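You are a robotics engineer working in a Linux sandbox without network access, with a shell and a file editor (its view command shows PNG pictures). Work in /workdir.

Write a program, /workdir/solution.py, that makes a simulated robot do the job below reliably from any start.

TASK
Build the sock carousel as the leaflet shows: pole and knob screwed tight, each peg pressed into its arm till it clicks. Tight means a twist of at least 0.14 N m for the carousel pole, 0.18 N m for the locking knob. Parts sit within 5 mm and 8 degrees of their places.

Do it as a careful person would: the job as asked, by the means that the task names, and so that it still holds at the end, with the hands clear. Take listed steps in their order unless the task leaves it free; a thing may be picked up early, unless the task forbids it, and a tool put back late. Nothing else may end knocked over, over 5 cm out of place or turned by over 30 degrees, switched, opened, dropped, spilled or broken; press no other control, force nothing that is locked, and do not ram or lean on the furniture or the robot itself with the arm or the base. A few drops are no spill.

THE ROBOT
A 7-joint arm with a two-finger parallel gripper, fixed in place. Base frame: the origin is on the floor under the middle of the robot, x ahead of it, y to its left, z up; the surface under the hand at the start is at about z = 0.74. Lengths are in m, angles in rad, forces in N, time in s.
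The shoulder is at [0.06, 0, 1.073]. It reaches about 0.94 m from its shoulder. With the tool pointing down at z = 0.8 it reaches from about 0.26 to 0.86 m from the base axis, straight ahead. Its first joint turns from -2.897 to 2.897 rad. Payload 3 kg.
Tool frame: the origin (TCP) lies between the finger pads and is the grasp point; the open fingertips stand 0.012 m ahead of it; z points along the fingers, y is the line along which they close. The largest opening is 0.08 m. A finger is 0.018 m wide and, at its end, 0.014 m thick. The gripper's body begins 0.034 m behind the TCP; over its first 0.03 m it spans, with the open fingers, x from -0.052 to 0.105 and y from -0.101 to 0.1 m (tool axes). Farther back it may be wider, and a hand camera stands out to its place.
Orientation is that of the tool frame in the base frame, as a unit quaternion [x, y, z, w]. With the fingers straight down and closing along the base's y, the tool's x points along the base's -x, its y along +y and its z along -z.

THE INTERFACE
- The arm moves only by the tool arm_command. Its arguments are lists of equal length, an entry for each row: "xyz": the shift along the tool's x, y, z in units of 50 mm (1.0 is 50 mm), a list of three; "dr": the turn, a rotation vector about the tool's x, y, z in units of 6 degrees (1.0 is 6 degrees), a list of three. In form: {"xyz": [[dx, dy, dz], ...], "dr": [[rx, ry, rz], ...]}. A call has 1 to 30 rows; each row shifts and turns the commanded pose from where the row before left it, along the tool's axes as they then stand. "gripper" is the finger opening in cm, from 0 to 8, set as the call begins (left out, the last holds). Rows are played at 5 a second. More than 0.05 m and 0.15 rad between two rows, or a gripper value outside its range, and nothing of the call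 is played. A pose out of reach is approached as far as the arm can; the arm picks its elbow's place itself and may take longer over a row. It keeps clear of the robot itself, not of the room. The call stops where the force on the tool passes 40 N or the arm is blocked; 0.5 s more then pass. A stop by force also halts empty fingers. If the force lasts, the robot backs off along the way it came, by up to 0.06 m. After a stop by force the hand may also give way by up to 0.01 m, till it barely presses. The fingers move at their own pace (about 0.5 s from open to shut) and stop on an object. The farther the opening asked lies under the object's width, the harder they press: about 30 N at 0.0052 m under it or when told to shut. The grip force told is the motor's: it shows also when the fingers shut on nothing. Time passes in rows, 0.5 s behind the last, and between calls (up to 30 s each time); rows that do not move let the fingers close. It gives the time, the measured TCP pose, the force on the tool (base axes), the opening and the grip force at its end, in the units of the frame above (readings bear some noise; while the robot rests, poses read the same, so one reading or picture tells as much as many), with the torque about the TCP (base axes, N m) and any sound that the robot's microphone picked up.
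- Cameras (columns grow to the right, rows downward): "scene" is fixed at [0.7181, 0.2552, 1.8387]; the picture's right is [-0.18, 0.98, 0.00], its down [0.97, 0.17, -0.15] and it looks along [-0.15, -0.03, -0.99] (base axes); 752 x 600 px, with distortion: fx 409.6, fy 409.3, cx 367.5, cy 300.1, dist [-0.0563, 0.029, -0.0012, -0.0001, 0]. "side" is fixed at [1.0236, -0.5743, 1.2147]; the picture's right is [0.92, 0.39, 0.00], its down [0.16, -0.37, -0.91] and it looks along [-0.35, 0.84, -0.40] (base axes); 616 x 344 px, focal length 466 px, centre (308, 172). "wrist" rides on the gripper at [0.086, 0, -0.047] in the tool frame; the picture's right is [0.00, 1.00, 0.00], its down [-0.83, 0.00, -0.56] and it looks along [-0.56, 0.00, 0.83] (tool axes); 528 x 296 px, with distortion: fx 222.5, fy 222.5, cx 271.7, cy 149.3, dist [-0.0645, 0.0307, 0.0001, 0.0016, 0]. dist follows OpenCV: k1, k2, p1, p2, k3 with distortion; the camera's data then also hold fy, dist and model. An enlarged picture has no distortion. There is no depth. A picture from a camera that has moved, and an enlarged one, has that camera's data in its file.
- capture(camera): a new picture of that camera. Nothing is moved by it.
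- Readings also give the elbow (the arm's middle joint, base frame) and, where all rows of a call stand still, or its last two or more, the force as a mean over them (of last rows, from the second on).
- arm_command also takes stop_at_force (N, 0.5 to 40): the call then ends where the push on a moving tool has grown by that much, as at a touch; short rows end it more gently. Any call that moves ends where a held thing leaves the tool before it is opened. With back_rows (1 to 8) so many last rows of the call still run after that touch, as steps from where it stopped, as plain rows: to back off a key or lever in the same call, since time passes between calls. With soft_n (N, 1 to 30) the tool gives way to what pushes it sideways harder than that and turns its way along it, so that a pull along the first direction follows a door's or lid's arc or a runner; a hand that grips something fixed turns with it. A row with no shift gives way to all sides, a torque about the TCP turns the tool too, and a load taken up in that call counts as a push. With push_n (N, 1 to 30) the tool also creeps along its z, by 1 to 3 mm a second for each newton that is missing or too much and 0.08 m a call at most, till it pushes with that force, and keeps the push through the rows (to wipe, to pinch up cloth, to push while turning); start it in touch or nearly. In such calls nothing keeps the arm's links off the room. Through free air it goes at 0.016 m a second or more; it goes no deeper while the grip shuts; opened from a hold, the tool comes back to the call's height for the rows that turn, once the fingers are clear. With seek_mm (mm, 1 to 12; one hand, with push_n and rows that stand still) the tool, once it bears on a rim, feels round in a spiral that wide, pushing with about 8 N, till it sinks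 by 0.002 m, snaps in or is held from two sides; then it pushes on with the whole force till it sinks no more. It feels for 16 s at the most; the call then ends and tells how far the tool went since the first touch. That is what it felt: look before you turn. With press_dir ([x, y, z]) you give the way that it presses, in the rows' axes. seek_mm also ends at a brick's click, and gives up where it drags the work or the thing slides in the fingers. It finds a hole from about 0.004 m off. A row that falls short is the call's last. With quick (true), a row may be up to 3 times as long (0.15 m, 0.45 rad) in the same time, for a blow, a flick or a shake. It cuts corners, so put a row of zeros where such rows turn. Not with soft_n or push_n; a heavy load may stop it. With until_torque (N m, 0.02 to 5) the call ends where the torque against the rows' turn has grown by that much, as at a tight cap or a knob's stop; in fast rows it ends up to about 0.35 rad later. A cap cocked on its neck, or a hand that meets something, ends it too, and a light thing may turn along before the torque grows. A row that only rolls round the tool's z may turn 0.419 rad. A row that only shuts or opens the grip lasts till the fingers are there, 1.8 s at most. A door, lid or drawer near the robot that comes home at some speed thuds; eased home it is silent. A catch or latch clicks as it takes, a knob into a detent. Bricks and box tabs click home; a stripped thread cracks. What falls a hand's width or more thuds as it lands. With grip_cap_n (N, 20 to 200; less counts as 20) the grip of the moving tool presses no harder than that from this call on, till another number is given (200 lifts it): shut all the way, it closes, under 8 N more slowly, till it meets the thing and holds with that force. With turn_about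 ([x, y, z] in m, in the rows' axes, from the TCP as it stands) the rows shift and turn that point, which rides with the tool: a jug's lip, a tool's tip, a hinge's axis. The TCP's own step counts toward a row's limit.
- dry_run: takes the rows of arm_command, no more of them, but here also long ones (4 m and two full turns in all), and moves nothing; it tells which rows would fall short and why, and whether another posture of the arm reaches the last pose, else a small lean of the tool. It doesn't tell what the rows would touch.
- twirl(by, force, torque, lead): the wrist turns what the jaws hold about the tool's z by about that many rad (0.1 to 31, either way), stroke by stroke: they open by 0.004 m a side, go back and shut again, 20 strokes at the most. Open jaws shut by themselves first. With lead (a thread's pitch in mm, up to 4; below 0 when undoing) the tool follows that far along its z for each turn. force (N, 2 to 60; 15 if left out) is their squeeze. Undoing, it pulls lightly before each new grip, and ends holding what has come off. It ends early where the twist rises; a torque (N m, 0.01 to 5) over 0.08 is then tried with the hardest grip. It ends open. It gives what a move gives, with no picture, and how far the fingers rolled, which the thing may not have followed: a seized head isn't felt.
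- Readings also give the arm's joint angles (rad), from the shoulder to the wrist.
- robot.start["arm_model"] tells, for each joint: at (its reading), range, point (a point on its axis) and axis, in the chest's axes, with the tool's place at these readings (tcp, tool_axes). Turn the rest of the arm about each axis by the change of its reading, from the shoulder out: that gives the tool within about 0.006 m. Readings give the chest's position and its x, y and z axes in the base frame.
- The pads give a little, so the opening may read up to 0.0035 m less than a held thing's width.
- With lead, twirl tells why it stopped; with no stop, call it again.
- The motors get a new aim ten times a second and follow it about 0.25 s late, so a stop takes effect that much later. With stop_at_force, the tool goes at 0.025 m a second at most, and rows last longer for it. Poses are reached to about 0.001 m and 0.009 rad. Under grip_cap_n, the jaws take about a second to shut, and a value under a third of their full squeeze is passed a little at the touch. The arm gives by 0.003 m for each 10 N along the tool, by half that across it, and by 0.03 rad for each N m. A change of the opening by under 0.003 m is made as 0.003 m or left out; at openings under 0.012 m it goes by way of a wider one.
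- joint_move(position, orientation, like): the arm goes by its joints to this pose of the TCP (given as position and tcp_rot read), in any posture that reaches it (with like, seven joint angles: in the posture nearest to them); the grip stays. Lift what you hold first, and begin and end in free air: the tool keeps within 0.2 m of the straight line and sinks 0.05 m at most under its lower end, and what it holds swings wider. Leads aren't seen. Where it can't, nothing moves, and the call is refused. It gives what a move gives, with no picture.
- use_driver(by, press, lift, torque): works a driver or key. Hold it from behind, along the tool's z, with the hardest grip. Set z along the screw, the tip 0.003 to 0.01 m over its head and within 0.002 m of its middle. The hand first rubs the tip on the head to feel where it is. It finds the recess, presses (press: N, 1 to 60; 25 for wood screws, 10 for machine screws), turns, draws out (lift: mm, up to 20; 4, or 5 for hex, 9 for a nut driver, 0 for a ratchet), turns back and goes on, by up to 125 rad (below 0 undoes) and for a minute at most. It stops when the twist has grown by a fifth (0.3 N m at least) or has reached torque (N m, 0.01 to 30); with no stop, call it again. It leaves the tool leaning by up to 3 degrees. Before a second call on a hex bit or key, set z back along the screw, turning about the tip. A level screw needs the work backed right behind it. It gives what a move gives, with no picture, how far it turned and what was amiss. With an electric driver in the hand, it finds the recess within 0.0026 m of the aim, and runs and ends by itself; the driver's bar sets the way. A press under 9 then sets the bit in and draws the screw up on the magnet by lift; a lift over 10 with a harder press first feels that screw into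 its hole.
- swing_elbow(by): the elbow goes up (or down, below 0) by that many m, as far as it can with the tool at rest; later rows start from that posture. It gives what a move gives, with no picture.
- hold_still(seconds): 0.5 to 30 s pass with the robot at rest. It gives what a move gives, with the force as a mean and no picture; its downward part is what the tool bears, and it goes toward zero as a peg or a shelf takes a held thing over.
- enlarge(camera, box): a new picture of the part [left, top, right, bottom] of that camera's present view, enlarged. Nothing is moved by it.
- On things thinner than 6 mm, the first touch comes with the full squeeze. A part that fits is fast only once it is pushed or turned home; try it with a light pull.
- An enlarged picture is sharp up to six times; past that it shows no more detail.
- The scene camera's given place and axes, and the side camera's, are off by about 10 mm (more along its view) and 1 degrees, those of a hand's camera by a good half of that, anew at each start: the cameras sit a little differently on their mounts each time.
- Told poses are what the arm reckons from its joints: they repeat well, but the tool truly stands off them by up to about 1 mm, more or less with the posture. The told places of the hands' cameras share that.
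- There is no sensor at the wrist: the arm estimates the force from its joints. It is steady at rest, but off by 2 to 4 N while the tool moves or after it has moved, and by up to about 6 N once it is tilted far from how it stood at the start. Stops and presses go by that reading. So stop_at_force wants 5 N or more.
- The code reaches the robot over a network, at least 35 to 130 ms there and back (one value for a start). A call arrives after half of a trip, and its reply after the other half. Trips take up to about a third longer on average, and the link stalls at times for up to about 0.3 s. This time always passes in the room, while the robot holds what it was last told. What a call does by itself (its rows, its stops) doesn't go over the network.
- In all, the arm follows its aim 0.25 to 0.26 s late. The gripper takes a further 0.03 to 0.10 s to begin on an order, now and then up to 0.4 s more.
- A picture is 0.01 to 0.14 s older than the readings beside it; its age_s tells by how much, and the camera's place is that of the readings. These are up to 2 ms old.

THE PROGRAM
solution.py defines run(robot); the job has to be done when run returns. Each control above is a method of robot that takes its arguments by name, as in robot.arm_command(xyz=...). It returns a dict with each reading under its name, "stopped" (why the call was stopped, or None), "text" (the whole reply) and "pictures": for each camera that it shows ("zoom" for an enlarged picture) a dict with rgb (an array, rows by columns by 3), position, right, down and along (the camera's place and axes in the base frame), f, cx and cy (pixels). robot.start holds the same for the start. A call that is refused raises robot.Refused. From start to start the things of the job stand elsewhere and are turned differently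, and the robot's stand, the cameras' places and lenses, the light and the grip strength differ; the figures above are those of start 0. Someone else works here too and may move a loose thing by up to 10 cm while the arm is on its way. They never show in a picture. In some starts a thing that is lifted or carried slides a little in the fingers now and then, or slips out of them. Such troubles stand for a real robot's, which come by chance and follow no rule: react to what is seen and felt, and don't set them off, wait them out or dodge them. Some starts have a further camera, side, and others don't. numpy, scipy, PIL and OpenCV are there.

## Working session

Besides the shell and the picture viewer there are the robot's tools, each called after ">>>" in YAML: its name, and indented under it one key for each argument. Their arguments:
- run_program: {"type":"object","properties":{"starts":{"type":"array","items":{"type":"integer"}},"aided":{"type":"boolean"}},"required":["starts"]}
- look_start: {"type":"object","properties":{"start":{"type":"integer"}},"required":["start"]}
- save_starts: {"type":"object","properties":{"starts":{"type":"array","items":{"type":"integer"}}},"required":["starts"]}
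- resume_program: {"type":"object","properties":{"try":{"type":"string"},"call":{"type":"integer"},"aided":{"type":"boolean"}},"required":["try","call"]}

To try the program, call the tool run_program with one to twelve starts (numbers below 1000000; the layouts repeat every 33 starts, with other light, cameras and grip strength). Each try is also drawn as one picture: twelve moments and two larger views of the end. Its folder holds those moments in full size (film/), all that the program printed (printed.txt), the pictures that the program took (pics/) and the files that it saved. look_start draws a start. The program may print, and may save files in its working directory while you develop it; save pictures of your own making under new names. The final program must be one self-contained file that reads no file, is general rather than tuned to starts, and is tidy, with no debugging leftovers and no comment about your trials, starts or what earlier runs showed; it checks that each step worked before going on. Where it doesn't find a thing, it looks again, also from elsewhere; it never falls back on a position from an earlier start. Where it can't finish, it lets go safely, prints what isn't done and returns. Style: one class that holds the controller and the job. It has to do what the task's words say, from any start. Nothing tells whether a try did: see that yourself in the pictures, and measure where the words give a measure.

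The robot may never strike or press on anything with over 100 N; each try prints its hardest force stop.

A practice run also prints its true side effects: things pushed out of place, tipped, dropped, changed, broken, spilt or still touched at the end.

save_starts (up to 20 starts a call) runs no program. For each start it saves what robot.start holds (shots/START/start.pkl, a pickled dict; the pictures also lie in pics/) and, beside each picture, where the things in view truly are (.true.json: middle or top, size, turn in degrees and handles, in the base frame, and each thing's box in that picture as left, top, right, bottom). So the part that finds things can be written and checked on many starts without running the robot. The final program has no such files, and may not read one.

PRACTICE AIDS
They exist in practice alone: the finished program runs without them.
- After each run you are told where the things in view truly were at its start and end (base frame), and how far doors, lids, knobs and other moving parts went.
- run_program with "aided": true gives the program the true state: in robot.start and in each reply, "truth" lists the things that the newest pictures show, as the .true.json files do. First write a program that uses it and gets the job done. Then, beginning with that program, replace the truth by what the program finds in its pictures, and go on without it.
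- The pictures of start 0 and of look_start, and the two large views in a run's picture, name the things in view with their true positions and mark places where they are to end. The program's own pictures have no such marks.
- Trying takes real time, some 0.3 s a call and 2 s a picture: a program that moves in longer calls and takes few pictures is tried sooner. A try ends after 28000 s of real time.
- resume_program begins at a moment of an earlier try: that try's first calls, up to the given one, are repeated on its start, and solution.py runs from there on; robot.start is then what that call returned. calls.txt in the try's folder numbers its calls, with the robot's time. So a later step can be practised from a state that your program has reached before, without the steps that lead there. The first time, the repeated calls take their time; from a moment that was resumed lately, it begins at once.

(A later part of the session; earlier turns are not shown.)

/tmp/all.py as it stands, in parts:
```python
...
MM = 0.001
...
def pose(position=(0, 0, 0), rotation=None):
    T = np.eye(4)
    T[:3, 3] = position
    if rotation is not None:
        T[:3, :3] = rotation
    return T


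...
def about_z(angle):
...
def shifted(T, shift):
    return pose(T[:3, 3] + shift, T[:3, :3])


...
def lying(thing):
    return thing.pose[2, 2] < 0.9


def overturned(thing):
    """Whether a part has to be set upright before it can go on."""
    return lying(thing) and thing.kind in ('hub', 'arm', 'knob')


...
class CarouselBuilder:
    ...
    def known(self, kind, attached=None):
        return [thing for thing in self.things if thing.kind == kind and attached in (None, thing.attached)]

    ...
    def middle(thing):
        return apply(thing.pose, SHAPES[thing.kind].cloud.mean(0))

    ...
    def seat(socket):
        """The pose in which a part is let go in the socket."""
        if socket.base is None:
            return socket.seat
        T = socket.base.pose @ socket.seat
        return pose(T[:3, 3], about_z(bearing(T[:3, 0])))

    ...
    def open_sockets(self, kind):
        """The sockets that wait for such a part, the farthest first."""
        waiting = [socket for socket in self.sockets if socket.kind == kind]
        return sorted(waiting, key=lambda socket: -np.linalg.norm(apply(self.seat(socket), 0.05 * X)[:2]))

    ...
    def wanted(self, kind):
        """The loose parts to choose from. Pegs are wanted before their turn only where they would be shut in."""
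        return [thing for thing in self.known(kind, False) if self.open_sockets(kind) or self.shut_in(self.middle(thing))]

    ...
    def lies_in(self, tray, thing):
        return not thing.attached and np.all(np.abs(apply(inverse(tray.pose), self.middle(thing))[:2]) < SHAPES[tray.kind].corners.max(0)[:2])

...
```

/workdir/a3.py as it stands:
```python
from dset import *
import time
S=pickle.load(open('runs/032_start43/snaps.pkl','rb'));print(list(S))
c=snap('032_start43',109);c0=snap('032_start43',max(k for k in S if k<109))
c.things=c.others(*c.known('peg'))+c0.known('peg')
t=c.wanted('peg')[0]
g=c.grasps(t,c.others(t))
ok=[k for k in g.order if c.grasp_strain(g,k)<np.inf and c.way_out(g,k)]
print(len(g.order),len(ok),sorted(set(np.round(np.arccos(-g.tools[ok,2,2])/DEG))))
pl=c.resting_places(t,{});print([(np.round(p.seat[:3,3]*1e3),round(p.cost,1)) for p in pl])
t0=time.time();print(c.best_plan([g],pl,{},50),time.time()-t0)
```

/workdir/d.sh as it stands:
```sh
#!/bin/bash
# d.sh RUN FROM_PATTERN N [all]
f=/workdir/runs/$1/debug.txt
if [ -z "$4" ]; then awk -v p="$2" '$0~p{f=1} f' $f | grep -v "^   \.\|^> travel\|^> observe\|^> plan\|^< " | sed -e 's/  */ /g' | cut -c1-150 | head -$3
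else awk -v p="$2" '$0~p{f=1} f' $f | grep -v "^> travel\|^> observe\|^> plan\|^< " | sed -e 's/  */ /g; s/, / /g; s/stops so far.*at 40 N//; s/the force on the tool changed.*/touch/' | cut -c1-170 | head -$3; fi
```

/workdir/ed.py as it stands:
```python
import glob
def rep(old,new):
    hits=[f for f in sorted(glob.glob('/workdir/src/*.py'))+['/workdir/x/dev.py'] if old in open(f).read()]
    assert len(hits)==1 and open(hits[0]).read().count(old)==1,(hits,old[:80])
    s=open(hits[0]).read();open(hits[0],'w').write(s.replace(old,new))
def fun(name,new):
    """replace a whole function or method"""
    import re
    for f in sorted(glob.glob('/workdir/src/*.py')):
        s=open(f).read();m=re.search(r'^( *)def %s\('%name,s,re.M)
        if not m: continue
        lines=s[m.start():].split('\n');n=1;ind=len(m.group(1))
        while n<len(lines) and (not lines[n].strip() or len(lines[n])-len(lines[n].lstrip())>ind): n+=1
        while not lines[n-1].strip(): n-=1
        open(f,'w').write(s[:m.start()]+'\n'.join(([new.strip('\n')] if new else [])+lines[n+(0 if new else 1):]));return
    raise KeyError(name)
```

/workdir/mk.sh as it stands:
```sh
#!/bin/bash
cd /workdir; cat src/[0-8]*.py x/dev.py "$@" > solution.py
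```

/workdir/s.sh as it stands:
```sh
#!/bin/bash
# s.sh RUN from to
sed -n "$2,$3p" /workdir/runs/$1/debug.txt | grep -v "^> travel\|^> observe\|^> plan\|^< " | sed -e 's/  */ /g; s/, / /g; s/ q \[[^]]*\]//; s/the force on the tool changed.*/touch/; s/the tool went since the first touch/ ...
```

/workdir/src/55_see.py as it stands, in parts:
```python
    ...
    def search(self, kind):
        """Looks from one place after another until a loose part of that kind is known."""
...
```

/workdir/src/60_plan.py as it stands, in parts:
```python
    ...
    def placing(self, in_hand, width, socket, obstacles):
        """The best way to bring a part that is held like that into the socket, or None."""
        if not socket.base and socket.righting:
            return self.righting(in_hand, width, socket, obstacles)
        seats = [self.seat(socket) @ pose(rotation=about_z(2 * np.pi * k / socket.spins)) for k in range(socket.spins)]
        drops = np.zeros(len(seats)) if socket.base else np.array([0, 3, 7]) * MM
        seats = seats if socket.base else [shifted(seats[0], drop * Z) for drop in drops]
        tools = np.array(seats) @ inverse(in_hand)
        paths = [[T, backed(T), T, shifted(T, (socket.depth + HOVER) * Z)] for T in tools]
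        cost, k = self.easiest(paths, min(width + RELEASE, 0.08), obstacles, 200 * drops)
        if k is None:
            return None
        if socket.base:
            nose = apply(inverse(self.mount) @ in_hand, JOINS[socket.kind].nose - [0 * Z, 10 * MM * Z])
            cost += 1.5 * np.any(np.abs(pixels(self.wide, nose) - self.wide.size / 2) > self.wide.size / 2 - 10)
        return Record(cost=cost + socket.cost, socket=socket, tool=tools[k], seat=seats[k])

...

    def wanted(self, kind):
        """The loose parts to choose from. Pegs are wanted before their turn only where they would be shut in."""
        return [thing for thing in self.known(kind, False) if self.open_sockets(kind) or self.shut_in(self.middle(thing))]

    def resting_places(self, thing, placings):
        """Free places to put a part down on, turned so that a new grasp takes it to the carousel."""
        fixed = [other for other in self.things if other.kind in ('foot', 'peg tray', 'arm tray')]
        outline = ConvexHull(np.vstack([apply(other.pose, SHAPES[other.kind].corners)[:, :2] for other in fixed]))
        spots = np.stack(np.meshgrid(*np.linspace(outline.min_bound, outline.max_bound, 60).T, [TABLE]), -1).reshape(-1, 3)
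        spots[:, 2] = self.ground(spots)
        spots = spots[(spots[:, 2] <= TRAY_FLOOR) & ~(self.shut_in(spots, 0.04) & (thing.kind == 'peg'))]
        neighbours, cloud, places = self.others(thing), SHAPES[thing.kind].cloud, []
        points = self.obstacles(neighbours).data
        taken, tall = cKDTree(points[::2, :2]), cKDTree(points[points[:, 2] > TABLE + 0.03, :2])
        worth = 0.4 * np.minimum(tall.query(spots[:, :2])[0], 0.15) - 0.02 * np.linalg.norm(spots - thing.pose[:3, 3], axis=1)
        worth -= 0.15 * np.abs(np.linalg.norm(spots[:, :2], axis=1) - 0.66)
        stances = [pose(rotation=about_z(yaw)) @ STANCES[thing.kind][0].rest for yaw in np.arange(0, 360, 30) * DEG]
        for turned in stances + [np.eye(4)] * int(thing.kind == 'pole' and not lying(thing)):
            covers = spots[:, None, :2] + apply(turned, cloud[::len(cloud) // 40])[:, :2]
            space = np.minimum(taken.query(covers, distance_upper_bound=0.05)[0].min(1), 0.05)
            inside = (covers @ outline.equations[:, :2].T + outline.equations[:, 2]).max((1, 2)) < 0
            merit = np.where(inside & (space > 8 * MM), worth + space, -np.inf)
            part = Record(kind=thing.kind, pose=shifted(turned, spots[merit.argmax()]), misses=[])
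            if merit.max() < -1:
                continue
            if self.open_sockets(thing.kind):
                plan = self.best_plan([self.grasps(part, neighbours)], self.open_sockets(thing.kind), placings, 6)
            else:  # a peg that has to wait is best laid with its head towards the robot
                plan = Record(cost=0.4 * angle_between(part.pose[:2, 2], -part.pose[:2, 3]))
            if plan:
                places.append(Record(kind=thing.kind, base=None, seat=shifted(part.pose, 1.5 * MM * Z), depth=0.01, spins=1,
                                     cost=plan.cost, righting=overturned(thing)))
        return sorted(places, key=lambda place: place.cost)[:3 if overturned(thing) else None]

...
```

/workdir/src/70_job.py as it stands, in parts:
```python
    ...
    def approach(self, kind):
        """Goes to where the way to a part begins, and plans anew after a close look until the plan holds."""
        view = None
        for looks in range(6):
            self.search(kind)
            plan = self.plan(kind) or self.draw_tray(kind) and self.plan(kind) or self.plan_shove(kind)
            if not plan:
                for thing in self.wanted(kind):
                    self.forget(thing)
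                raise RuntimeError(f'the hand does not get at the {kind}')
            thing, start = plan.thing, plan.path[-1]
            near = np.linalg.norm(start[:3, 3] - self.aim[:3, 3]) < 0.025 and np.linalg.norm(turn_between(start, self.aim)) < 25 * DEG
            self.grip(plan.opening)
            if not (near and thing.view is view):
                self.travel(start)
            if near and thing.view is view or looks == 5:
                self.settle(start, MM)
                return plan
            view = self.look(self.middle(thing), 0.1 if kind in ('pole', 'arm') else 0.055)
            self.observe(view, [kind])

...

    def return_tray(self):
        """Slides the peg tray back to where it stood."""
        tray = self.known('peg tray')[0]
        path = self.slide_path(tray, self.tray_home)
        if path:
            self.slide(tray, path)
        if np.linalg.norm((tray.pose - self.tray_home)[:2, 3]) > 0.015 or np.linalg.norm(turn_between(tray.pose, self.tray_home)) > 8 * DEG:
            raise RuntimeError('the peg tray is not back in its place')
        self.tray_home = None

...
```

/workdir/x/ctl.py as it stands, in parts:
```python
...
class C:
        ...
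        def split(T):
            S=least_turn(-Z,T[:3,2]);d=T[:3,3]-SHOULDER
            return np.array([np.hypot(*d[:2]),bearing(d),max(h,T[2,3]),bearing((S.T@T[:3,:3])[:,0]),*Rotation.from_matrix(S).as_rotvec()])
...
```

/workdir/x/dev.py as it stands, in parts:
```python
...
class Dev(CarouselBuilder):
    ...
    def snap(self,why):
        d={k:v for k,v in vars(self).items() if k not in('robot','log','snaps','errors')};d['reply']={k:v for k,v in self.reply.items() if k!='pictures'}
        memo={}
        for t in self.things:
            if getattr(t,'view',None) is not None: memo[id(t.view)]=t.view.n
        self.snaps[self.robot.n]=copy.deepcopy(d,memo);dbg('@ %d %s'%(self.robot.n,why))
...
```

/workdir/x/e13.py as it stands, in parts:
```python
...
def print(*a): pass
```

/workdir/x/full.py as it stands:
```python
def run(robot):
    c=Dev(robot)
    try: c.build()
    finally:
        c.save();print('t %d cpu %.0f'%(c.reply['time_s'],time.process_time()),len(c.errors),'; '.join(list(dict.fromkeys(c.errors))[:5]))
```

```bash
cd /workdir && grep -H "  plan [a-z]* \[" runs/02[6-9]*/debug.txt runs/032*/debug.txt | grep -v "shove\|none" | sed 's/  */ /g; s/runs.//; s/.debug.txt//' | awk '{for(i=1;i<=NF;i++) if($i~/^c[0-9]/){c=substr($i,2)+0; if(c>5) print}}' | cut -c1-120 | uniq | head -50; ./s.sh 032_start43 655 669; ./s.sh 032_start43 870 879
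```

```text
026_start0: plan peg [919. 9. 754.] c6.4 slant 38 lean 0 w22 o39 rough stage 2 in_hand [-45.1 0. -15.8]
026_start0: plan peg [940. 53. 756.] c5.1 slant 30 lean 0 w22 o42 rough stage 2 in_hand [40.8 0. 40.7]
026_start10: plan pole [920. 88. 759.] c6.7 slant 19 lean 12 w12 o26 stage 2 in_hand [145.9 -0.7 52.7]
026_start10: plan pole [920. 88. 760.] c6.6 slant 19 lean 12 w12 o26 stage 2 in_hand [146.1 -0.6 52. ]
026_start18: plan peg [ 928. -181. 750.] c5.6 slant 38 lean 0 w60 o74 rough stage 2 in_hand [ -4.4 -29.6 15.7]
026_start18: plan peg [ 929. -181. 752.] c6.6 slant 38 lean 0 w60 o74 rough stage 2 in_hand [ -3.2 -29.7 14.2]
026_start34: plan peg [602. 403. 753.] c7.4 slant 38 lean 0 w11 o54 rough stage 4 in_hand [-20.8 -0. -2. ]
026_start34: plan peg [600. 405. 755.] c6.1 slant 23 lean 0 w9 o38 rough stage 4 in_hand [-9.5 0. 7. ]
026_start5: plan peg [848. -27. 753.] c5.7 slant 0 lean 0 w60 o74 rough stage 2 in_hand [ 0. 29.6 17.4]
026_start5: plan peg [848. -27. 753.] c5.6 slant 0 lean 0 w60 o74 rough stage 2 in_hand [ 0. 29.6 17.4]
026_start5: plan peg [848. -27. 753.] c5.7 slant 0 lean 0 w60 o74 rough stage 2 in_hand [ 0. 29.6 17.4]
026_start5: plan peg [848. -27. 753.] c5.6 slant 0 lean 0 w60 o74 rough stage 2 in_hand [ 0. 29.6 17.4]
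026_start5: plan peg [848. -27. 753.] c5.7 slant 0 lean 0 w60 o74 rough stage 2 in_hand [ 0. 29.6 17.4]
026_start5: plan peg [848. -27. 753.] c6.3 slant 0 lean 0 w60 o74 rough stage 2 in_hand [ 0. -29.6 17.4]
026_start5: plan peg [828. -17. 753.] c5.1 slant 8 lean 0 w60 o74 rough stage 2 in_hand [-1. 29.6 15.8]
026_start7: plan peg [712. 42. 755.] c5.8 slant 0 lean 0 w60 o74 rough stage 2 in_hand [ 0. 29.6 16.8]
026_start7: plan peg [712. 42. 755.] c5.4 slant 23 lean 0 w60 o69 rough stage 2 in_hand [ 2.6 -29.6 9.3]
026_start7: plan peg [731. 33. 754.] c6.4 slant 0 lean 0 w60 o74 rough stage 4 in_hand [ 0. -29.6 16.8]
026_start7: plan peg [732. 34. 753.] c6.5 slant 0 lean 0 w60 o74 rough stage 4 in_hand [ 0. -29.6 16.7]
026_start7: plan peg [732. 34. 753.] c7.8 slant 0 lean 0 w60 o74 rough stage 4 in_hand [-0. 29.6 16.7]
026_start7: plan peg [732. 34. 753.] c7.6 slant 0 lean 0 w60 o74 rough stage 4 in_hand [-0. 29.6 16.7]
026_start7: plan peg [732. 34. 753.] c7.8 slant 0 lean 0 w60 o74 rough stage 4 in_hand [-0. 29.6 16.7]
026_start7: plan peg [732. 34. 753.] c7.7 slant 0 lean 0 w60 o74 rough stage 4 in_hand [-0. 29.6 16.7]
026_start7: plan peg [732. 34. 753.] c7.8 slant 0 lean 0 w60 o74 rough stage 4 in_hand [-0. 29.6 16.7]
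026_start7: plan peg [732. 34. 753.] c8.6 slant 0 lean 0 w60 o74 rough stage 4 in_hand [ 0. -29.6 16.7]
026_start7: plan peg [747. 26. 754.] c7.7 slant 8 lean 0 w60 o74 rough stage 4 in_hand [ 0.8 -29.6 15.9]
026_start7: plan peg [747. 26. 754.] c8.5 slant 8 lean 0 w60 o74 rough stage 4 in_hand [-0.8 29.6 15.9]
026_start7: plan peg [747. 26. 754.] c8.3 slant 8 lean 0 w60 o74 rough stage 4 in_hand [-0.8 29.6 15.9]
026_start7: plan peg [770. 18. 754.] c9.3 slant 0 lean 0 w59 o73 rough stage 4 in_hand [-13.4 29. 15.1]
026_start7: plan peg [770. 18. 754.] c9.2 slant 8 lean 0 w59 o73 rough stage 4 in_hand [ 13.9 -29. 13.4]
026_start7: plan peg [769. 18. 754.] c9.4 slant 8 lean 0 w59 o73 rough stage 4 in_hand [ 14. -29. 14.]
026_start7: plan peg [764. -3. 754.] c5.9 slant 19 lean 12 w22 o27 stage 3 in_hand [-48.1 -1.4 28.1]
026_start7: plan peg [764. -3. 754.] c5.6 slant 19 lean 12 w22 o27 stage 3 in_hand [-48.1 -1.4 28.2]
026_start7: plan peg [764. -3. 754.] c6.5 slant 10 lean 6 w15 o24 stage 3 in_hand [-37. -0.5 5.9]
026_start7: plan peg [764. -3. 754.] c6.2 slant 30 lean 0 w22 o42 rough stage 2 in_hand [-48. 0. -11.4]
026_start7: plan peg [764. -6. 749.] c6.6 slant 14 lean -12 w22 o31 stage 2 in_hand [52. 1.3 9.5]
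026_start7: plan peg [764. -4. 754.] c6.5 slant 18 lean -10 w22 o42 rough stage 2 in_hand [51.6 1.3 4. ]
026_start7: plan peg [764. -5. 754.] c6.0 slant 25 lean -12 w22 o31 stage 3 in_hand [50.5 1.7 -2.4]
026_start7: plan peg [764. -4. 753.] c6.3 slant 23 lean 0 w22 o42 rough stage 2 in_hand [50.4 -0. -4.2]
026_start7: plan peg [764. -4. 754.] c6.8 slant 23 lean 0 w22 o42 rough stage 2 in_hand [-50.4 -0. -6.6]
026_start7: plan peg [764. -4. 754.] c6.9 slant 10 lean 6 w15 o24 stage 3 in_hand [-37. -0.6 8.9]
026_start7: plan peg [763. -3. 755.] c6.7 slant 8 lean 0 w60 o74 rough stage 2 in_hand [ 0.9 -29.6 16.7]
026_start7: plan peg [764. -3. 754.] c6.8 slant 10 lean 6 w15 o24 stage 3 in_hand [-37. -0.5 8.8]
026_start7: plan peg [764. -3. 753.] c6.7 slant 10 lean 6 w15 o24 stage 3 in_hand [-37. -0.6 10.5]
026_start7: plan peg [764. -3. 753.] c7.3 slant 31 lean 10 w22 o39 rough stage 2 in_hand [-48.3 -1.3 -9.3]
026_start7: plan peg [763. -3. 756.] c6.5 slant 8 lean 0 w60 o74 rough stage 2 in_hand [-0.8 29.6 15.9]
027_start0: plan peg [919. 9. 754.] c6.1 slant 38 lean 0 w25 o34 rough stage 2 in_hand [-42.5 24.6 -12.1]
027_start17: plan peg [839. 57. 751.] c5.1 slant 0 lean 0 w24 o38 rough stage 2 in_hand [ 0. 47.6 23. ]
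027_start4: plan peg [682. 12. 754.] c5.6 slant 45 lean 0 w28 o42 rough stage 3 in_hand [ 20.7 -33.3 40.8]
027_start4: plan peg [683. 12. 755.] c5.2 slant 38 lean 0 w28 o42 rough stage 3 in_hand [ 23.8 -33.2 38.6]
 fit peg [65 70] match [0.95 0.95] n 106 [-0.2 0.5 -0.3] [-0.2 0.6 0.1 -5. ] at [804.4 126.5 749. ] tilt 82.1
 plan peg [799. 30. 759.] c1.0 slant 23 lean 0 w22 o36 2 in_hand [-41.3 0. 37.6]
 .295 728.7 [806.8 16.5 828.2] F [-1.5 -0.7 0.2] Mz 0.03 o 0.0359
 .296 731.7 [805.6 16.1 767.3] F [-0.6 -0.6 2.5] Mz 0.15 o 0.0359
 .297 732.7 [805.7 15.9 768.1] F [0.3 -0.7 2.2] Mz 0.13 o 0.0208
 .298 735.7 [805.7 15.9 827.8] F [-1.4 -0.1 0.3] Mz 0.02 o 0.0208
> insert
> view_from 0.17
 .299 738.7 [822.6 47. 862.9] F [-1.5 -1.4 -0.6] Mz -0.07 o 0.0208
! travel RuntimeError('there is no free way for the hand')
 .300 744.1 [820.9 47.8 974.8] F [-0.3 1.5 1.0] Mz 0.17 o 0.0208 out of reach approached as far as the arm can: row 24 (row 24: the arm is stretched; short by 0.006 m and
 plan peg [637. 186. 785.] c10.6 slant 75 lean 0 w22 o36 3 in_hand [-58.4 0. 15.7]
 .388 881.0 [ 534.5 292.9 1101.7] F [-1.8 1.7 0.4] Mz 0.01 o 0.0359
 .389 888.0 [616.9 162.6 870.6] F [-0.2 1.6 2.7] Mz 0.46 o 0.0359 out of reach approached as far as the arm can: row 18 (row 18: joint 2 5 at its end (1 is at the shoulde
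 .390 890.0 [ 616.9 164.7 1140.6] F [-0.8 0.5 0.9] Mz 0.37 o 0.0359
> jump
 .391 896.2 [ 617.2 163.4 1120.2] F [-0.9 1.0 0.7] Mz 0.34 o 0.0359
 .392 897.5 [ 617.6 163.1 1012.3] F [-1.6 0.4 3.3] Mz 0.38 o 0.0359 out of reach approached as far as the arm can: row 3 (row 3: joint 6 7 at its end (1 is at the shoulde
! travel RuntimeError('the hand was stopped on its way')
@ 392 advance peg 1
```

```bash
cd /workdir && cat > /tmp/e.py <<'E'
from ed import *
rep('''        seats = [self.seat(socket) @ pose(rotation=about_z(2 * np.pi * k / socket.spins)) for k in range(socket.spins)]
        drops = np.zeros(len(seats)) if socket.base else np.array([0, 3, 7]) * MM
        seats = seats if socket.base else [shifted(seats[0], drop * Z) for drop in drops]
''','''        drops = np.repeat([0] if socket.base else [0, 3 * MM, 7 * MM], socket.spins)
        seats = [shifted(self.seat(socket), drop * Z) @ pose(rotation=about_z(2 * np.pi * k / socket.spins)) for k, drop in enumerate(drops)]
''')
rep('''seat=shifted(part.pose, 1.5 * MM * Z), depth=0.01, spins=1,
                                     cost=plan.cost, righting=overturned(thing)))''','''seat=shifted(part.pose, 1.5 * MM * Z), depth=0.01, cost=plan.cost,
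                                     spins=24 if thing.kind == 'peg' and not lying(thing) else 1, righting=overturned(thing)))''')
fun('wanted','''    def wanted(self, kind):
        """The loose parts to choose from. Pegs are wanted before their turn only where they would stay shut in."""
        return [thing for thing in self.known(kind, False)
                if self.open_sockets(kind) or self.shut_in(self.middle(thing)) and (lying(thing) or self.tray_home is None)]
''')
fun('shut_in','''    def from_foot(self, points):
        return np.linalg.norm((points - self.known('foot')[0].pose[:3, 3])[..., :2], axis=-1)

    def shut_in(self, points, margin=0.0):
        """Which points the carousel's arms make hard to get at: those under them, and those so far that the forearm lies low."""
        return (self.from_foot(points) < 0.19 + margin) | (np.linalg.norm(points[..., :2], axis=-1) > 0.9 - margin)
''')
rep('''            self.search(kind)
            plan = self.plan(kind) or''','''            self.search(kind)
            if kind == 'peg' and self.tray_in_the_way():
                self.return_tray()
            plan = self.plan(kind) or''')
rep('''    def return_tray(self):''','''    def tray_in_the_way(self):
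        """Whether the tray that was drawn near holds all the pegs that are left under the carousel's arms."""
        tray = self.known('peg tray')[0]
        return self.tray_home is not None and self.open_sockets('peg') and all(
            self.lies_in(tray, peg) and self.from_foot(self.middle(peg)) < 0.2 for peg in self.wanted('peg'))

    def return_tray(self):''')
E
PYTHONPATH=$PYTHONPATH:. python3 /tmp/e.py && ./mk.sh x/full.py && sed -i "s/^t=c.wanted/c.tray_home=None;t=c.wanted/; s/print(c.best_plan(\[g\],pl,{},50),time.time()-t0)/p=c.best_plan([g],pl,{},12);print(p.cost,p.in_hand,p.socket.seat[:3,3],time.time()-t0)/" a3.py && OMP_NUM_THREADS=1 python3 a3.py; cat res.sh; sed -n '/def search/,$p' src/55_see.py
```

```text
[21, 53, 87, 109, 134, 155, 179, 203, 223, 240, 260, 281, 291, 300, 312, 324, 344, 356, 377, 387, 392, 397, 400, 409, 412, 414, 416, 418, 420, 423, 426]
733 94 [np.float64(0.0), np.float64(15.0), np.float64(30.0), np.float64(45.0), np.float64(60.0)]
[(array([394., 626., 750.]), np.float64(0.0)), (array([879., 186., 750.]), np.float64(0.1)), (array([371., 586., 750.]), np.float64(0.2)), (array([337., 581., 750.]), np.float64(0.2)), (array([403., 550., 750.]), np.float64(0.5)), (array([445., 509., 750.]), np.float64(0.6)), (array([389., 536., 750.]), np.float64(0.7)), (array([840., 147., 750.]), np.float64(0.7)), (array([431., 494., 750.]), np.float64(0.8)), (array([278., 534., 750.]), np.float64(1.0)), (array([726.,  97., 750.]), np.float64(1.2)), (array([415., 608., 750.]), np.float64(1.2))]
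6.044429879794576 [[-0.1295  0.4832  0.8659 -0.0537]
 [ 0.9659  0.2588  0.     -0.    ]
 [-0.2241  0.8364 -0.5002  0.031 ]
 [ 0.      0.      0.      1.    ]] [0.3937 0.6261 0.7499] 0.7989203929901123
#!/bin/bash
# res.sh RUN CALL [steps]
cd /workdir; cat > /tmp/res.py <<F
def run(robot):
    robot.start.setdefault('pictures',{})['wrist']=dict(rgb=np.zeros((8,8,3),np.uint8),f=1,cx=1,cy=1,right=X,down=Y,along=Z,position=X)
    c=Dev(robot);c.restore('/workdir/runs/$1',$2);m=c.missing;stop=max(len(m())-${3:-99},0);c.missing=lambda:m()*(len(m())>stop)
    try: c.build()
    finally:
        c.save();print('t %d cpu %.0f'%(c.reply['time_s'],time.process_time()),len(c.errors),'; '.join(list(dict.fromkeys(c.errors))[:5]))
F
./mk.sh /tmp/res.py
    def search(self, kind):
        """Looks from one place after another until a loose part of that kind is known."""
        pegs, arms, foot = (self.known(name)[0].pose for name in ('peg tray', 'arm tray', 'foot'))
        places = [(pegs[:3, 3], unit(pegs[:3, :3] @ way)) for way in ((0, 1, -1.2), (0.6, -0.6, -1), (-0.6, -0.6, -1))]
        places += [(T[:3, 3], -Z) for T in (arms, foot, pegs)]
        places += [(foot[:3, 3] + 0.3 * heading(angle), -Z) for angle in np.arange(6) * np.pi / 3]
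        for _ in range(len(places) + 1):
            if self.known(kind, False):
                return
            if self.last_seen is None:
                target, direction = places[self.searches % len(places)]
                self.searches += 1
            else:
                target, direction = np.append(self.last_seen[:2], TABLE), -Z
            self.grip(0.08)
            try:
                self.view_from(target, 0.36, direction)
                self.observe(self.look(target, 0.24))
            finally:
                self.last_seen = None
        if not self.known(kind, False):
            raise RuntimeError(f'no {kind} is to be seen')
```

```bash
cd /workdir && cat > /tmp/e.py <<'E'
from ed import *
fun('tray_in_the_way','''    def rack_is_under_arms(self):
        """Whether all the pegs that are left stand under the carousel's arms because their tray was drawn near."""
        return self.tray_home is not None and self.open_sockets('peg') and all(
            not lying(peg) and self.from_foot(self.middle(peg)) < 0.2 for peg in self.wanted('peg'))
''')
rep("if kind == 'peg' and self.tray_in_the_way():","if self.rack_is_under_arms() and self.failures < 4:")
E
PYTHONPATH=$PYTHONPATH:. python3 /tmp/e.py && ./res.sh 032_start43 356 && grep "^@" runs/032_start34/debug.txt | head -8
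```

```text
@ 45 advance pole 0
@ 79 advance pole 0
@ 115 advance hub 0
@ 134 advance arm 0
@ 134 advance arm 1
@ 155 advance arm 0
@ 174 advance arm 0
@ 200 advance arm 0
```

>>> resume_program:
  try: "032_start43"
  call: 356

```text
start 43: the program crashed; ended at 943 s after 66 calls; force stops 0; side effects: none; picture: runs/033_start43/film.png
truly, at the start (base frame, m): weighted carousel foot middle [0.633, 0.331, 0.761], turned -121.0 degrees; slotted hub middle [0.864, 0.212, 0.764], turned -99.0 degrees; carousel arm middle [0.349, 0.475, 0.755], turned -53.0 degrees; carousel arm middle [0.394, 0.509, 0.755], turned -53.0 degrees; carousel arm middle [0.439, 0.542, 0.755], turned -53.0 degrees; carousel arm middle [0.484, 0.576, 0.755], turned -53.0 degrees; carousel arm middle [0.529, 0.609, 0.755], turned -53.0 degrees; carousel pole middle [0.918, 0.074, 0.759], turned 80.0 degrees; locking knob middle [0.809, 0.089, 0.76], turned -140.0 degrees; swivel peg middle [0.687, 0.112, 0.777], turned -57.0 degrees; swivel peg middle [0.714, 0.07, 0.777], turned -57.0 degrees; swivel peg middle [0.845, -0.036, 0.756], turned 117.0 degrees; swivel peg middle [0.768, -0.014, 0.777], turned -57.0 degrees; swivel peg middle [0.86, 0.025, 0.752], turned 99.0 degrees; green arm tray middle [0.439, 0.542, 0.746], turned -53.0 degrees
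truly, at the end (base frame, m): weighted carousel foot middle [0.633, 0.331, 0.761], turned -121.0 degrees; slotted hub middle [0.633, 0.331, 0.91], turned -5.0 degrees; carousel arm middle [0.562, 0.289, 0.904], turned -149.0 degrees; carousel arm middle [0.651, 0.251, 0.904], turned -77.0 degrees; carousel arm middle [0.715, 0.323, 0.904], turned -5.0 degrees; carousel arm middle [0.666, 0.406, 0.904], turned 67.0 degrees; carousel arm middle [0.571, 0.385, 0.904], turned 139.0 degrees; carousel pole middle [0.633, 0.331, 0.856], turned -60.0 degrees; locking knob middle [0.633, 0.331, 0.933], turned 62.0 degrees; swivel peg middle [0.53, 0.421, 0.885], turned -131.0 degrees; swivel peg middle [0.515, 0.261, 0.885], turned 160.0 degrees; swivel peg middle [0.687, 0.456, 0.885], turned 158.0 degrees; swivel peg middle [0.769, 0.318, 0.885], turned 130.0 degrees; swivel peg middle [0.663, 0.197, 0.885], turned -44.0 degrees
The carousel is built.
Traceback (most recent call last):
  File "solution.py", line 2115, in run
    c.save();print('t %d cpu %.0f'%(c.reply['time_s'],time.process_time()),len(c.errors),'; '.join(list(dict.fromkeys(c.errors))[:5]))
    ~~~~~~^^
  File "solution.py", line 2096, in save
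    pickle.dump(self.log,open('log.pkl','wb'));pickle.dump(self.snaps,open('snaps.pkl','wb'))
                                               ~~~~~~~~~~~^^^^^^^^^^^^^^^^^^^^^^^^^^^^^^^^^^^
AttributeError: Can't get local object 'run.<locals>.<lambda>'
```

```bash
cd /workdir && sed -i "s/('robot','log','snaps','errors')/('robot','log','snaps','errors','missing')/" x/dev.py && ./res.sh 032_start34 115 2; ./s.sh 032_start34 20 52 | cut -c1-140; ./s.sh 032_start34 824 840
```

```text
 .6 11.5 [306.8 628. 930. ] F [0.5 0.0 -1.3] Mz 0.16 o 0.0799
look 2
 fit foot [2] match [0.95] n 170 [-1.1 7.9 -8.8] [-0. 0. 0. 0.] at [316.4 587.2 731.2] tilt 0.0
 fit foot [2] match [0.95] n 170 [ 0. 0. -0.] [-0. 0. 0. 0.] at [316.4 587.2 731.2] tilt 0.0
 .8 13.7 [317.4 579.4 821.2] F [0.1 -0.6 -0.7] Mz 0.14 o 0.0799
look 3
 fit foot [3] match [0.08] n 212 [-7.5 -1.2 2. ] [ 0. -0. -0. -0.] at [308.9 586. 733.2] tilt 0.0
 fit foot [3] match [0.08] n 208 [-2.6 -1.8 1.4] [-0. 0. 0. 0.] at [306.3 584.2 734.6] tilt 0.0
 .10 18.2 [317.8 579.9 819.7] F [1.0 -0.8 -0.3] Mz 0.08 o 0.0799
look 4
 fit foot [4] match [0.05] n 218 [ 11.5 -4. -10.9] [-0. -0. 0. 0.] at [317.8 580.1 723.7] tilt 0.0
 fit foot [4] match [0.07] n 211 [3.3 2.4 1.3] [-0. -0. 0. 0.] at [321.1 582.5 724.9] tilt 0.0
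 .12 20.2 [364. 596.7 930.2] F [0.0 0.5 -0.9] Mz 0.01 o 0.0799
look 5
 fit foot [5] match [0.08] n 170 [-0.1 6.2 -1.8] [0. 0. 0. 0.] at [321. 588.7 723.1] tilt 0.0
 fit foot [5] match [0.09] n 170 [ 0. -0.2 0.3] [ 0. 0. -0. -0.] at [321.1 588.5 723.4] tilt 0.0
 .14 24.9 [317.2 579. 930. ] F [0.3 -0.4 -0.3] Mz -0.08 o 0.0799
look 6
 fit foot [6] match [0.07] n 148 [ -2.6 -1. -12.1] [ 0. 0. -0. -0.] at [318.5 587.5 711.3] tilt 0.0
 fit foot [6] match [0.08] n 148 [-0.3 0.1 -0.5] [ 0. 0. -0. -0.] at [318.2 587.6 710.8] tilt 0.0
 .16 26.9 [317. 579.4 930.2] F [0.6 0.3 -1.3] Mz 0.13 o 0.0799 out of reach approached as far as the arm can: row 1
 .17 28.7 [318.3 579.1 819.6] F [0.4 -0.6 -1.4] Mz -0.08 o 0.0799
look 7
 fit foot [7] match [0.07] n 206 [ 6.8 -0. 13.2] [ 0. 0. -0. -0.] at [325. 587.5 724. ] tilt 0.0
 fit foot [7] match [0.08] n 207 [0.7 0.5 0.1] [0. 0. 0. 0.] at [325.7 588. 724.1] tilt 0.0
! calibrate RuntimeError('the views of the foot do not agree')
> survey
 .19 31.7 [ 316.9 578.4 1180.1] F [0.3 -0.2 -1.4] Mz -0.16 o 0.0799
 fit peg [85] match [0.98] n 54 [-0.2 0. 0.1] [-0.6 1.1 0.7 37.1] at [456.6 430.5 918. ] tilt 1.7
 fit arm [85] match [0.86] n 116 [-1. 2. -3.1] [-1.4 0.9 -0.1 0. ] at [368.9 538.7 895.9] tilt 2.8
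 .377 938.2 [459.5 434.5 962.7] F [0.4 -0.4 -0.4] Mz 0.21 o 0.0209
look 86
 fit peg [86] match [0.96] n 53 [-0.2 -0.2 -0.1] [-0.7 1.2 0.4 37.5] at [457.5 433.3 908.6] tilt 0.4
 fit arm [86] match [0.9] n 115 [ 0. -0.1 0.5] [-0.6 -0.2 0.1 -0. ] at [368.7 538.5 896. ] tilt 3.0
 .379 939.3 [458.9 435.4 957.6] F [0.9 -1.8 -0.4] Mz -0.14 o 0.0209
 .380 940.2 [458.9 435.3 957.3] F [0.3 -1.9 -0.7] Mz -0.16 o 0.0209
 .381 941.0 [458.9 435.3 957.4] F [1.0 -0.6 -1.0] Mz -0.07 o 0.0209
 .382 941.8 [458.5 434.1 958.5] F [0.3 -0.5 -1.1] Mz -0.02 o 0.0209
 .383 943.0 [458.7 434.3 955. ] F [1.2 -0.6 1.3] Mz -0.13 o 0.0209 stopped in row 3: touch
 .384 960.0 [458.2 432. 954.4] F [-0.6 -0.4 5.3] Mz -0.11 o 0.0209 went: [-0.0005 -0.0023 -0.0003]
 .385 961.1 [458.9 432. 954.4] F [0.8 -2.1 3.1] Mz -0.21 o 0.0209 stopped in row 2: touch
 .386 963.4 [458.6 431.4 992.1] F [0.8 -1.3 -2.2] Mz -0.04 o 0.0209
! insert RuntimeError('the peg does not go in')
@ 386 advance peg 1
```

>>> resume_program:
  try: "032_start34"
  call: 115

```text
start 34: the program ran to its end; ended at 499 s after 84 calls; force stops 0; side effects: none; picture: runs/034_start34/film.png
truly, at the start (base frame, m): weighted carousel foot middle [0.304, 0.587, 0.761], turned 112.0 degrees; slotted hub middle [0.569, 0.587, 0.764], turned -36.0 degrees; carousel arm middle [0.002, 0.473, 0.755], turned -14.0 degrees; carousel arm middle [0.016, 0.528, 0.755], turned -14.0 degrees; carousel arm middle [0.03, 0.582, 0.755], turned -14.0 degrees; carousel arm middle [0.044, 0.636, 0.755], turned -14.0 degrees; carousel arm middle [0.057, 0.69, 0.755], turned -14.0 degrees; carousel pole middle [0.663, 0.561, 0.759], turned -149.0 degrees; locking knob middle [0.629, 0.499, 0.76], turned -17.0 degrees; swivel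 peg middle [0.498, 0.446, 0.777], turned -17.0 degrees; swivel peg middle [0.546, 0.431, 0.777], turned -17.0 degrees; swivel peg middle [0.703, 0.482, 0.752], turned 169.0 degrees; swivel peg middle [0.594, 0.453, 0.753], turned 96.0 degrees; swivel peg middle [0.604, 0.4, 0.753], turned 45.0 degrees; green peg tray middle [0.624, 0.517, 0.767], turned -17.0 degrees
truly, at the end (base frame, m): weighted carousel foot middle [0.366, 0.536, 0.761], turned 113.0 degrees; slotted hub middle [0.366, 0.536, 0.91], turned 51.0 degrees; carousel arm middle [0.002, 0.473, 0.755], turned -14.0 degrees; carousel arm middle [0.016, 0.528, 0.755], turned -14.0 degrees; carousel arm middle [0.03, 0.582, 0.755], turned -14.0 degrees; carousel arm middle [0.044, 0.636, 0.755], turned -14.0 degrees; carousel arm middle [0.418, 0.6, 0.9], turned 51.0 degrees; carousel pole middle [0.366, 0.536, 0.856], turned -2.0 degrees; locking knob middle [0.629, 0.499, 0.76], turned -17.0 degrees; swivel peg middle [0.158, 0.434, 0.749], turned 31.0 degrees; swivel peg middle [0.546, 0.431, 0.777], turned -17.0 degrees; swivel peg middle [0.703, 0.482, 0.752], turned 169.0 degrees; swivel peg middle [0.594, 0.453, 0.753], turned 97.0 degrees; swivel peg middle [0.604, 0.4, 0.753], turned 45.0 degrees; leaflet middle [0.58, 0.82, 0.873], turned -7.0 degrees; green peg tray middle [0.624, 0.517, 0.767], turned -17.0 degrees
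The carousel is built.
t 499 cpu 34 2 pick@419: the fingers met something; insert@487: the hub is not seen in its place
```

```bash
cd /workdir && ./d.sh 034_start34 "advance arm" 125 a | sed 's/ q \[[^]]*\]//' | grep -v "fit peg tray\|fit leaflet\|fit arm tray" | cut -c1-140
```

```text
@ 133 advance arm 0
> pick peg
 plan peg [497. 445. 785.] c4.3 slant 60 lean 0 w22 o36 stage 2 in_hand [-53.7 0. 31. ]
 .134 368.9 [367.6 537.1 979.7] F [-0.4 -0.1 -1.9] Mz 0.07 o 0.0371
 .135 375.0 [497.3 446. 869.5] F [2.4 -1.4 0.1] Mz 0.2 o 0.0371
look 112
 fit peg [112] match [1.] n 42 [ 1.3 -0.9 0. ] [ 0. 0. 13. 6.1] at [498. 444.2 747. ] tilt 0.0
 plan peg [498. 444. 785.] c3.5 slant 75 lean 0 w22 o36 stage 3 in_hand [-59.9 0. 16. ]
 .137 378.8 [497.2 445.7 869.2] F [2.1 -1.2 -0.2] Mz 0.09 o 0.0371
 .138 379.8 [497.2 445.7 869.2] F [2.2 -1.0 -0.3] Mz 0.1 o 0.0371 out of reach approached as far as the arm can: row 1
 .139 386.6 [472.7 335.2 899.6] F [-0.8 1.0 -0.5] Mz 0.1 o 0.0371
 .140 393.4 [528.6 442.9 900.7] F [1.6 0.1 0.9] Mz -0.12 o 0.0371
 .141 394.3 [527.6 444.5 861.1] F [0.3 1.2 -1.4] Mz -0.36 o 0.0371
look 113
 fit peg [113] match [0.93] n 42 [0.5 0.5 0.5] [-1.3 -0.1 -0.7 -5.6] at [578.1 478. 747.7] tilt 80.6
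 fit peg [19 113] match [0.95 0.93] n 62 [-0.4 0. 0.8] [ 0.1 1.3 0.4 -7.3] at [577.3 477.9 749. ] tilt 81.3
 fit peg [113] match [0.81] n 31 [-0.7 0.9 -0.3] [-0.3 0.3 -0.5 -3.6] at [673.4 488.7 748.3] tilt 82.3
 fit peg [19 113] match [0.95 0.84] n 52 [-0.1 -0.2 0.5] [-0.4 1. 0.3 -3.8] at [673.2 488.3 749.4] tilt 83.3
 fit peg [113] match [1.] n 32 [0.2 0.8 0. ] [ 0. 0. -2.7 -1. ] at [545.2 431.1 747. ] tilt 0.0
 plan peg [498. 444. 785.] c3.5 slant 75 lean 0 w22 o36 stage 3 in_hand [-59.9 0. 16. ]
 .143 398.6 [528.3 443.7 860.6] F [-0.3 0.6 -0.7] Mz -0.28 o 0.0371
 .144 399.8 [528.2 443.7 860.5] F [1.5 0.9 -0.5] Mz -0.31 o 0.0371
look 114
 fit peg [114] match [0.95] n 40 [ 0.2 -0.1 -0.2] [-1. -0.3 -0.9 -3.1] at [578.1 478. 748.2] tilt 80.3
 fit peg [113 114] match [0.91 1. ] n 85 [-0.2 0.2 0.2] [-0.8 0.2 -0.4 -6. ] at [578. 478.3 748. ] tilt 79.8
 fit peg [114] match [0.89] n 35 [-0.3 0.1 -0. ] [-0.4 -0.9 -0.6 -2.1] at [673.1 488.8 748.7] tilt 82.3
 fit peg [113 114] match [0.84 0.89] n 66 [ 0. -0. -0.1] [-0.4 0. 0. -3.1] at [673.1 488.7 748.6] tilt 82.2
 fit peg [114] match [1.] n 31 [ 0. -0.1 0.1] [0. 0. 1. 0.7] at [545.1 431. 747.1] tilt 0.0
 plan peg [498. 444. 785.] c3.5 slant 75 lean 0 w22 o36 stage 3 in_hand [-59.9 0. 16. ]
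 .146 403.9 [528.2 443.8 860.5] F [1.5 1.1 -0.5] Mz -0.32 o 0.0371
 .147 405.2 [528.3 443.8 860.5] F [1.5 1.0 -0.5] Mz -0.3 o 0.0371
look 115
 fit peg [115] match [0.92] n 39 [ 0. -0.2 -0.3] [ 0.5 -2. 0.1 15.9] at [578.3 478.1 747.4] tilt 79.2
 fit peg [114 115] match [0.98 0.98] n 80 [ 0.3 0.1 -0.2] [-1.5 -0.3 -0.9 -7.9] at [579.1 478.3 746.3] tilt 77.8
 fit peg [115] match [0.89] n 35 [0.1 0.4 0.1] [ 1.3 -0.2 -1.5 9.1] at [673.4 490.2 748.8] tilt 82.3
 fit peg [114 115] match [0.91 0.94] n 68 [ 0.7 -0.3 0.4] [1.9 5.9 2.1 9. ] at [673.5 488.6 753.3] tilt 88.5
 fit peg [115] match [1.] n 32 [-0. -0. 0.] [-0. 0. 1.1 0.7] at [545.1 430.9 747.1] tilt 0.0
 plan peg [498. 444. 785.] c3.5 slant 75 lean 0 w22 o36 stage 3 in_hand [-59.9 0. 16. ]
 .149 409.4 [528.3 443.8 860.5] F [1.5 0.8 -0.5] Mz -0.28 o 0.0371
 .150 410.7 [528.1 443.1 861.6] F [0.4 0.9 -0.1] Mz -0.45 o 0.0371
look 116
 fit peg [116] match [0.97] n 37 [ 0. -0. 0.2] [-1.1 -0.5 -0.4 -1.8] at [579.5 478.2 745.7] tilt 76.6
 fit peg [115 116] match [0.91 0.94] n 70 [ 0.2 -0.2 -0.4] [ 0.5 1.1 0.4 -2.7] at [579.3 478. 745.9] tilt 77.6
 fit peg [116] match [0.82] n 33 [-1. -0.1 -0.4] [ 1.3 -4. 0.5 16.5] at [672.6 488.2 750.4] tilt 84.8
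 fit peg [115 116] match [0.8 0.87] n 66 [0. 0. 0.1] [-0.7 -2.1 -0.5 -4. ] at [672.8 488.5 749.1] tilt 82.7
 fit peg [116] match [1.] n 31 [0.1 0.1 0. ] [ 0. 0. -2.4 -0.9] at [545.2 431. 747.2] tilt 0.0
 plan peg [498. 444. 785.] c3.4 slant 75 lean 0 w22 o36 stage 3 in_hand [-59.9 0. 16. ]
 .152 415.1 [528.1 443.1 861.6] F [0.4 0.9 0.1] Mz -0.44 o 0.0371
 .153 416.4 [528.1 443.1 861.6] F [0.5 0.8 -0.1] Mz -0.43 o 0.0371
 .154 417.2 [528.1 443.4 860.6] F [0.8 1.5 0.6] Mz -0.48 o 0.0371
 .155 418.8 [521. 438.9 861. ] F [3.5 -0.7 0.0] Mz -0.42 o 0.0371 stopped in row 3: touch
 .156 419.9 [525.3 445.5 861.1] F [-0.5 0.9 -0.5] Mz -0.12 o 0.0371
! pick RuntimeError('the fingers met something')
@ 156 advance arm 1
> pick peg
 plan peg [498. 444. 785.] c4.6 slant 45 lean 0 w22 o36 stage 2 in_hand [43.8 -0. 43.9]
 .157 423.1 [525.6 445.2 861.2] F [-0.4 0.9 -0.5] Mz -0.14 o 0.0371
 .158 429.9 [508.4 435.5 964.4] F [-0.1 -0.5 -1.3] Mz 0.14 o 0.0371
 .159 431.8 [495.2 445.8 868.8] F [-0.3 -1.5 -1.4] Mz -0.08 o 0.0371
look 117
 fit peg [117] match [0.97] n 59 [0.9 1. 0.3] [ 0. -0.2 -12.9 -5.5] at [499.1 445.2 747.3] tilt 0.2
 fit peg [117] match [0.79] n 57 [ 2.3 -0.4 0.1] [ 0.2 0.4 -5.5 -2.2] at [547.2 430.8 747.3] tilt 0.5
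 plan peg [499. 445. 785.] c4.5 slant 45 lean 0 w22 o36 stage 2 in_hand [44. 0. 43.7]
 .161 436.8 [494.9 445.9 869.2] F [-0.3 -1.5 -1.2] Mz -0.12 o 0.0371
 .162 437.7 [498.1 445.9 870.4] F [-1.1 -1.7 -1.1] Mz -0.2 o 0.0371
 .163 438.5 [497.7 445.9 868.9] F [-0.8 -1.3 -1.0] Mz -0.11 o 0.0371
 .164 439.3 [498.5 445. 869.2] F [-0.3 -1.0 -1.1] Mz -0.11 o 0.0371
 .165 442.4 [498.8 445.2 809.8] F [-0.3 -1.0 0.8] Mz 0.13 o 0.0371
 .166 443.5 [498.8 445.2 809.9] F [-0.5 -1.0 0.8] Mz 0.14 o 0.0205
 .167 446.5 [499.6 445.2 869.4] F [0.5 -1.1 -1.2] Mz 0.0 o 0.0205
@ 167 advance arm 0
> put_down
 .168 454.2 [ 239.4 478.6 1101.2] F [1.6 -1.4 -1.5] Mz 0.11 o 0.0205
 .169 458.3 [172.7 401.6 804.1] F [1.9 -0.7 0.0] Mz 0.02 o 0.0205
 .170 460.9 [170.4 402.1 758.1] F [2.0 -1.2 -0.6] Mz 0.13 o 0.0205
> release
 .171 461.9 [170.4 402.1 758.3] F [1.9 -1.2 -0.7] Mz 0.13 o 0.0317
 .172 463.2 [183.4 378.9 795.6] F [1.3 -1.2 -1.8] Mz -0.01 o 0.0317
@ 172 advance arm 0
> attach arm
> pick arm
 plan arm [ 54. 692. 753.] c0.8 slant 15 lean 0 w7 o21 2 in_hand [44.7 0. 29.4]
 .173 464.8 [183.2 379.2 795.3] F [1.2 -1.0 -2.0] Mz 0.0 o 0.0205
 .174 468.5 [ 26.1 700.1 822.1] F [0.1 -0.9 0.3] Mz -0.03 o 0.0205
look 118
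 fit arm [118] match [1.] n 65 [-0.2 -0.8 0.1] [-0.2 -0.3 -0.2 -0. ] at [-36.6 657.1 743.7] tilt 0.3
 fit arm [118] match [0.96] n 57 [ 1.1 -1.9 0.1] [-0.2 -0.2 -0.3 -0. ] at [-63.4 547.4 743.7] tilt 0.3
 fit arm [118] match [1.] n 94 [ 0.2 -1.3 0.2] [-0.4 -0.9 0.4 -0. ] at [-50.4 601.6 742.9] tilt 0.9
 fit arm [118] match [1.] n 90 [ 0.3 -0.7 0.1] [-0.2 -0.8 -0. -0. ] at [-22.1 711.4 743. ] tilt 0.8
 plan arm [ 55. 692. 753.] c0.4 slant 15 lean 0 w7 o21 2 in_hand [44.3 -0. 30.1]
 .176 470.2 [ 27. 699.5 821.1] F [-0.2 -0.4 -1.3] Mz 0.04 o 0.0205
 .177 473.2 [ 26.6 698.8 760.9] F [0.1 -0.6 0.1] Mz 0.07 o 0.0205
 .178 474.2 [ 26.9 698.7 761.1] F [0.3 -0.1 0.8] Mz 0.03 o 0.0065
 .179 477.3 [ 26.9 698.7 821.1] F [0.8 -1.6 -1.8] Mz 0.0 o 0.0065
> insert
 .180 481.4 [410.6 558.4 971.5] F [0.3 -1.4 -0.3] Mz -0.13 o 0.0065
 .181 482.8 [410.3 558.6 951.5] F [1.1 -0.8 0.1] Mz 0.14 o 0.0065
look 119
look 120
 fit arm [119 120] match [1. 1.] n 169 [ 0.3 -0.3 0.1] [ 0.3 -0. 0.3 -0. ] at [365.2 534.9 934.2] tilt 0.5
 fit hub [119] match [0.55] n 218 [-0.4 -0.3 -0. ] [-0. -0. 1.6 0. ] at [366.1 535.1 891.3] tilt 0.1
 fit hub [119] match [0.54] n 217 [-0.4 -0.3 -0. ] [-0. -0. 1.9 0. ] at [366.1 535.2 891.3] tilt 0.1
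> locate_carousel
> view_from 0.38
 .184 485.8 [ 325.5 394.8 1092.7] F [1.4 -0.6 -1.6] Mz -0.16 o 0.0065
look 121
 fit foot [121] match [0.83 0.93] n 131 [ 0. -1.4 0. ] [ 0. 0. -10.8 -0. ] at [367.8 533.9 739.4] tilt 0.0
 fit foot [121] match [0.88 0.49] n 131 [ 0.3 -0.4 -0. ] [0. 0. 0.3 0. ] at [368.1 534.9 739.4] tilt 0.0
 fit foot [121] match [0.85 0.48] n 132 [ 0.5 0.1 -0. ] [ 0. 0. -0.2 -0. ] at [368.3 535.4 739.4] tilt 0.0
 fit foot [121] match [0.81 0.52] n 131 [ 0.9 0.2 -0. ] [ 0. 0. 0.6 -0. ] at [368.7 535.6 739.4] tilt 0.0
 fit foot [121] match [0.88 0.96] n 133 [ 1.1 0.8 -0. ] [ 0. 0. 11. 0.] at [368.9 536.1 739.4] tilt 0.0
 fit foot [121] match [0.92 0.96] n 132 [ 1. 0.9 -0. ] [ 0. 0. -0.1 -0. ] at [368.8 536.2 739.4] tilt 0.0
 .186 487.4 [ 325.6 394.9 1092.6] F [1.3 -0.7 -1.7] Mz -0.16 o 0.0065
! insert RuntimeError('the hub is not seen in its place')
@ 186 advance arm 1
> attach arm
> insert
```

```bash
cd /workdir && cat > a4.py <<'E'
import glob,re,numpy as np
for kind in ('hub','arm','pole','foot'):
    out=[]
    for f in sorted(glob.glob('runs/029*/debug.txt')+glob.glob('runs/032*/debug.txt')+glob.glob('runs/028*/debug.txt')):
        ins=False;held=None;loc=False
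        for l in open(f):
            if l.startswith('> attach'): held=l.split()[2]
            if l.startswith('> insert'): ins=True
            if l.startswith(('> release','!','> locate')): ins=False
            if ins and held!=kind and l.startswith('  fit '+kind+' ['):
                m=re.search(r'match \[([\d.]+).*? n (\d+)',l);out.append((held,float(m.group(1)),int(m.group(2)),f.split('/')[1]))
    for h in set(o[0] for o in out):
        a=np.array([o[1] for o in out if o[0]==h and o[2]>20]);print(kind,'holding',h,len(a),np.percentile(a,[0,1,5,10,50]).round(2),sorted((o[1],o[3][4:]) for o in out if o[0]==h and o[2]>20)[:6])
E
python3 a4.py
```

```text
hub holding arm 185 [0.8  0.82 0.84 0.86 0.9 ] [(0.8, 'start38'), (0.81, 'start33'), (0.82, 'start8'), (0.83, 'start12'), (0.83, 'start38'), (0.83, 'start8')]
hub holding knob 49 [0.66 0.68 0.77 0.79 0.87] [(0.66, 'start41'), (0.71, 'start44'), (0.76, 'start12'), (0.78, 'start41'), (0.79, 'start44'), (0.79, 'start47')]
arm holding peg 289 [0.25 0.57 0.67 0.73 0.91] [(0.25, 'start15'), (0.37, 'start15'), (0.56, 'start42'), (0.57, 'start42'), (0.6, 'start38'), (0.61, 'start44')]
pole holding hub 56 [0.6  0.63 0.68 0.72 0.84] [(0.6, 'start50'), (0.66, 'start39'), (0.68, 'start33'), (0.68, 'start39'), (0.7, 'start50'), (0.72, 'start12')]
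foot holding pole 56 [0.67 0.72 0.8  0.84 0.95] [(0.67, 'start15'), (0.76, 'start48'), (0.78, 'start19'), (0.8, 'start12'), (0.8, 'start36'), (0.84, 'start15')]
```

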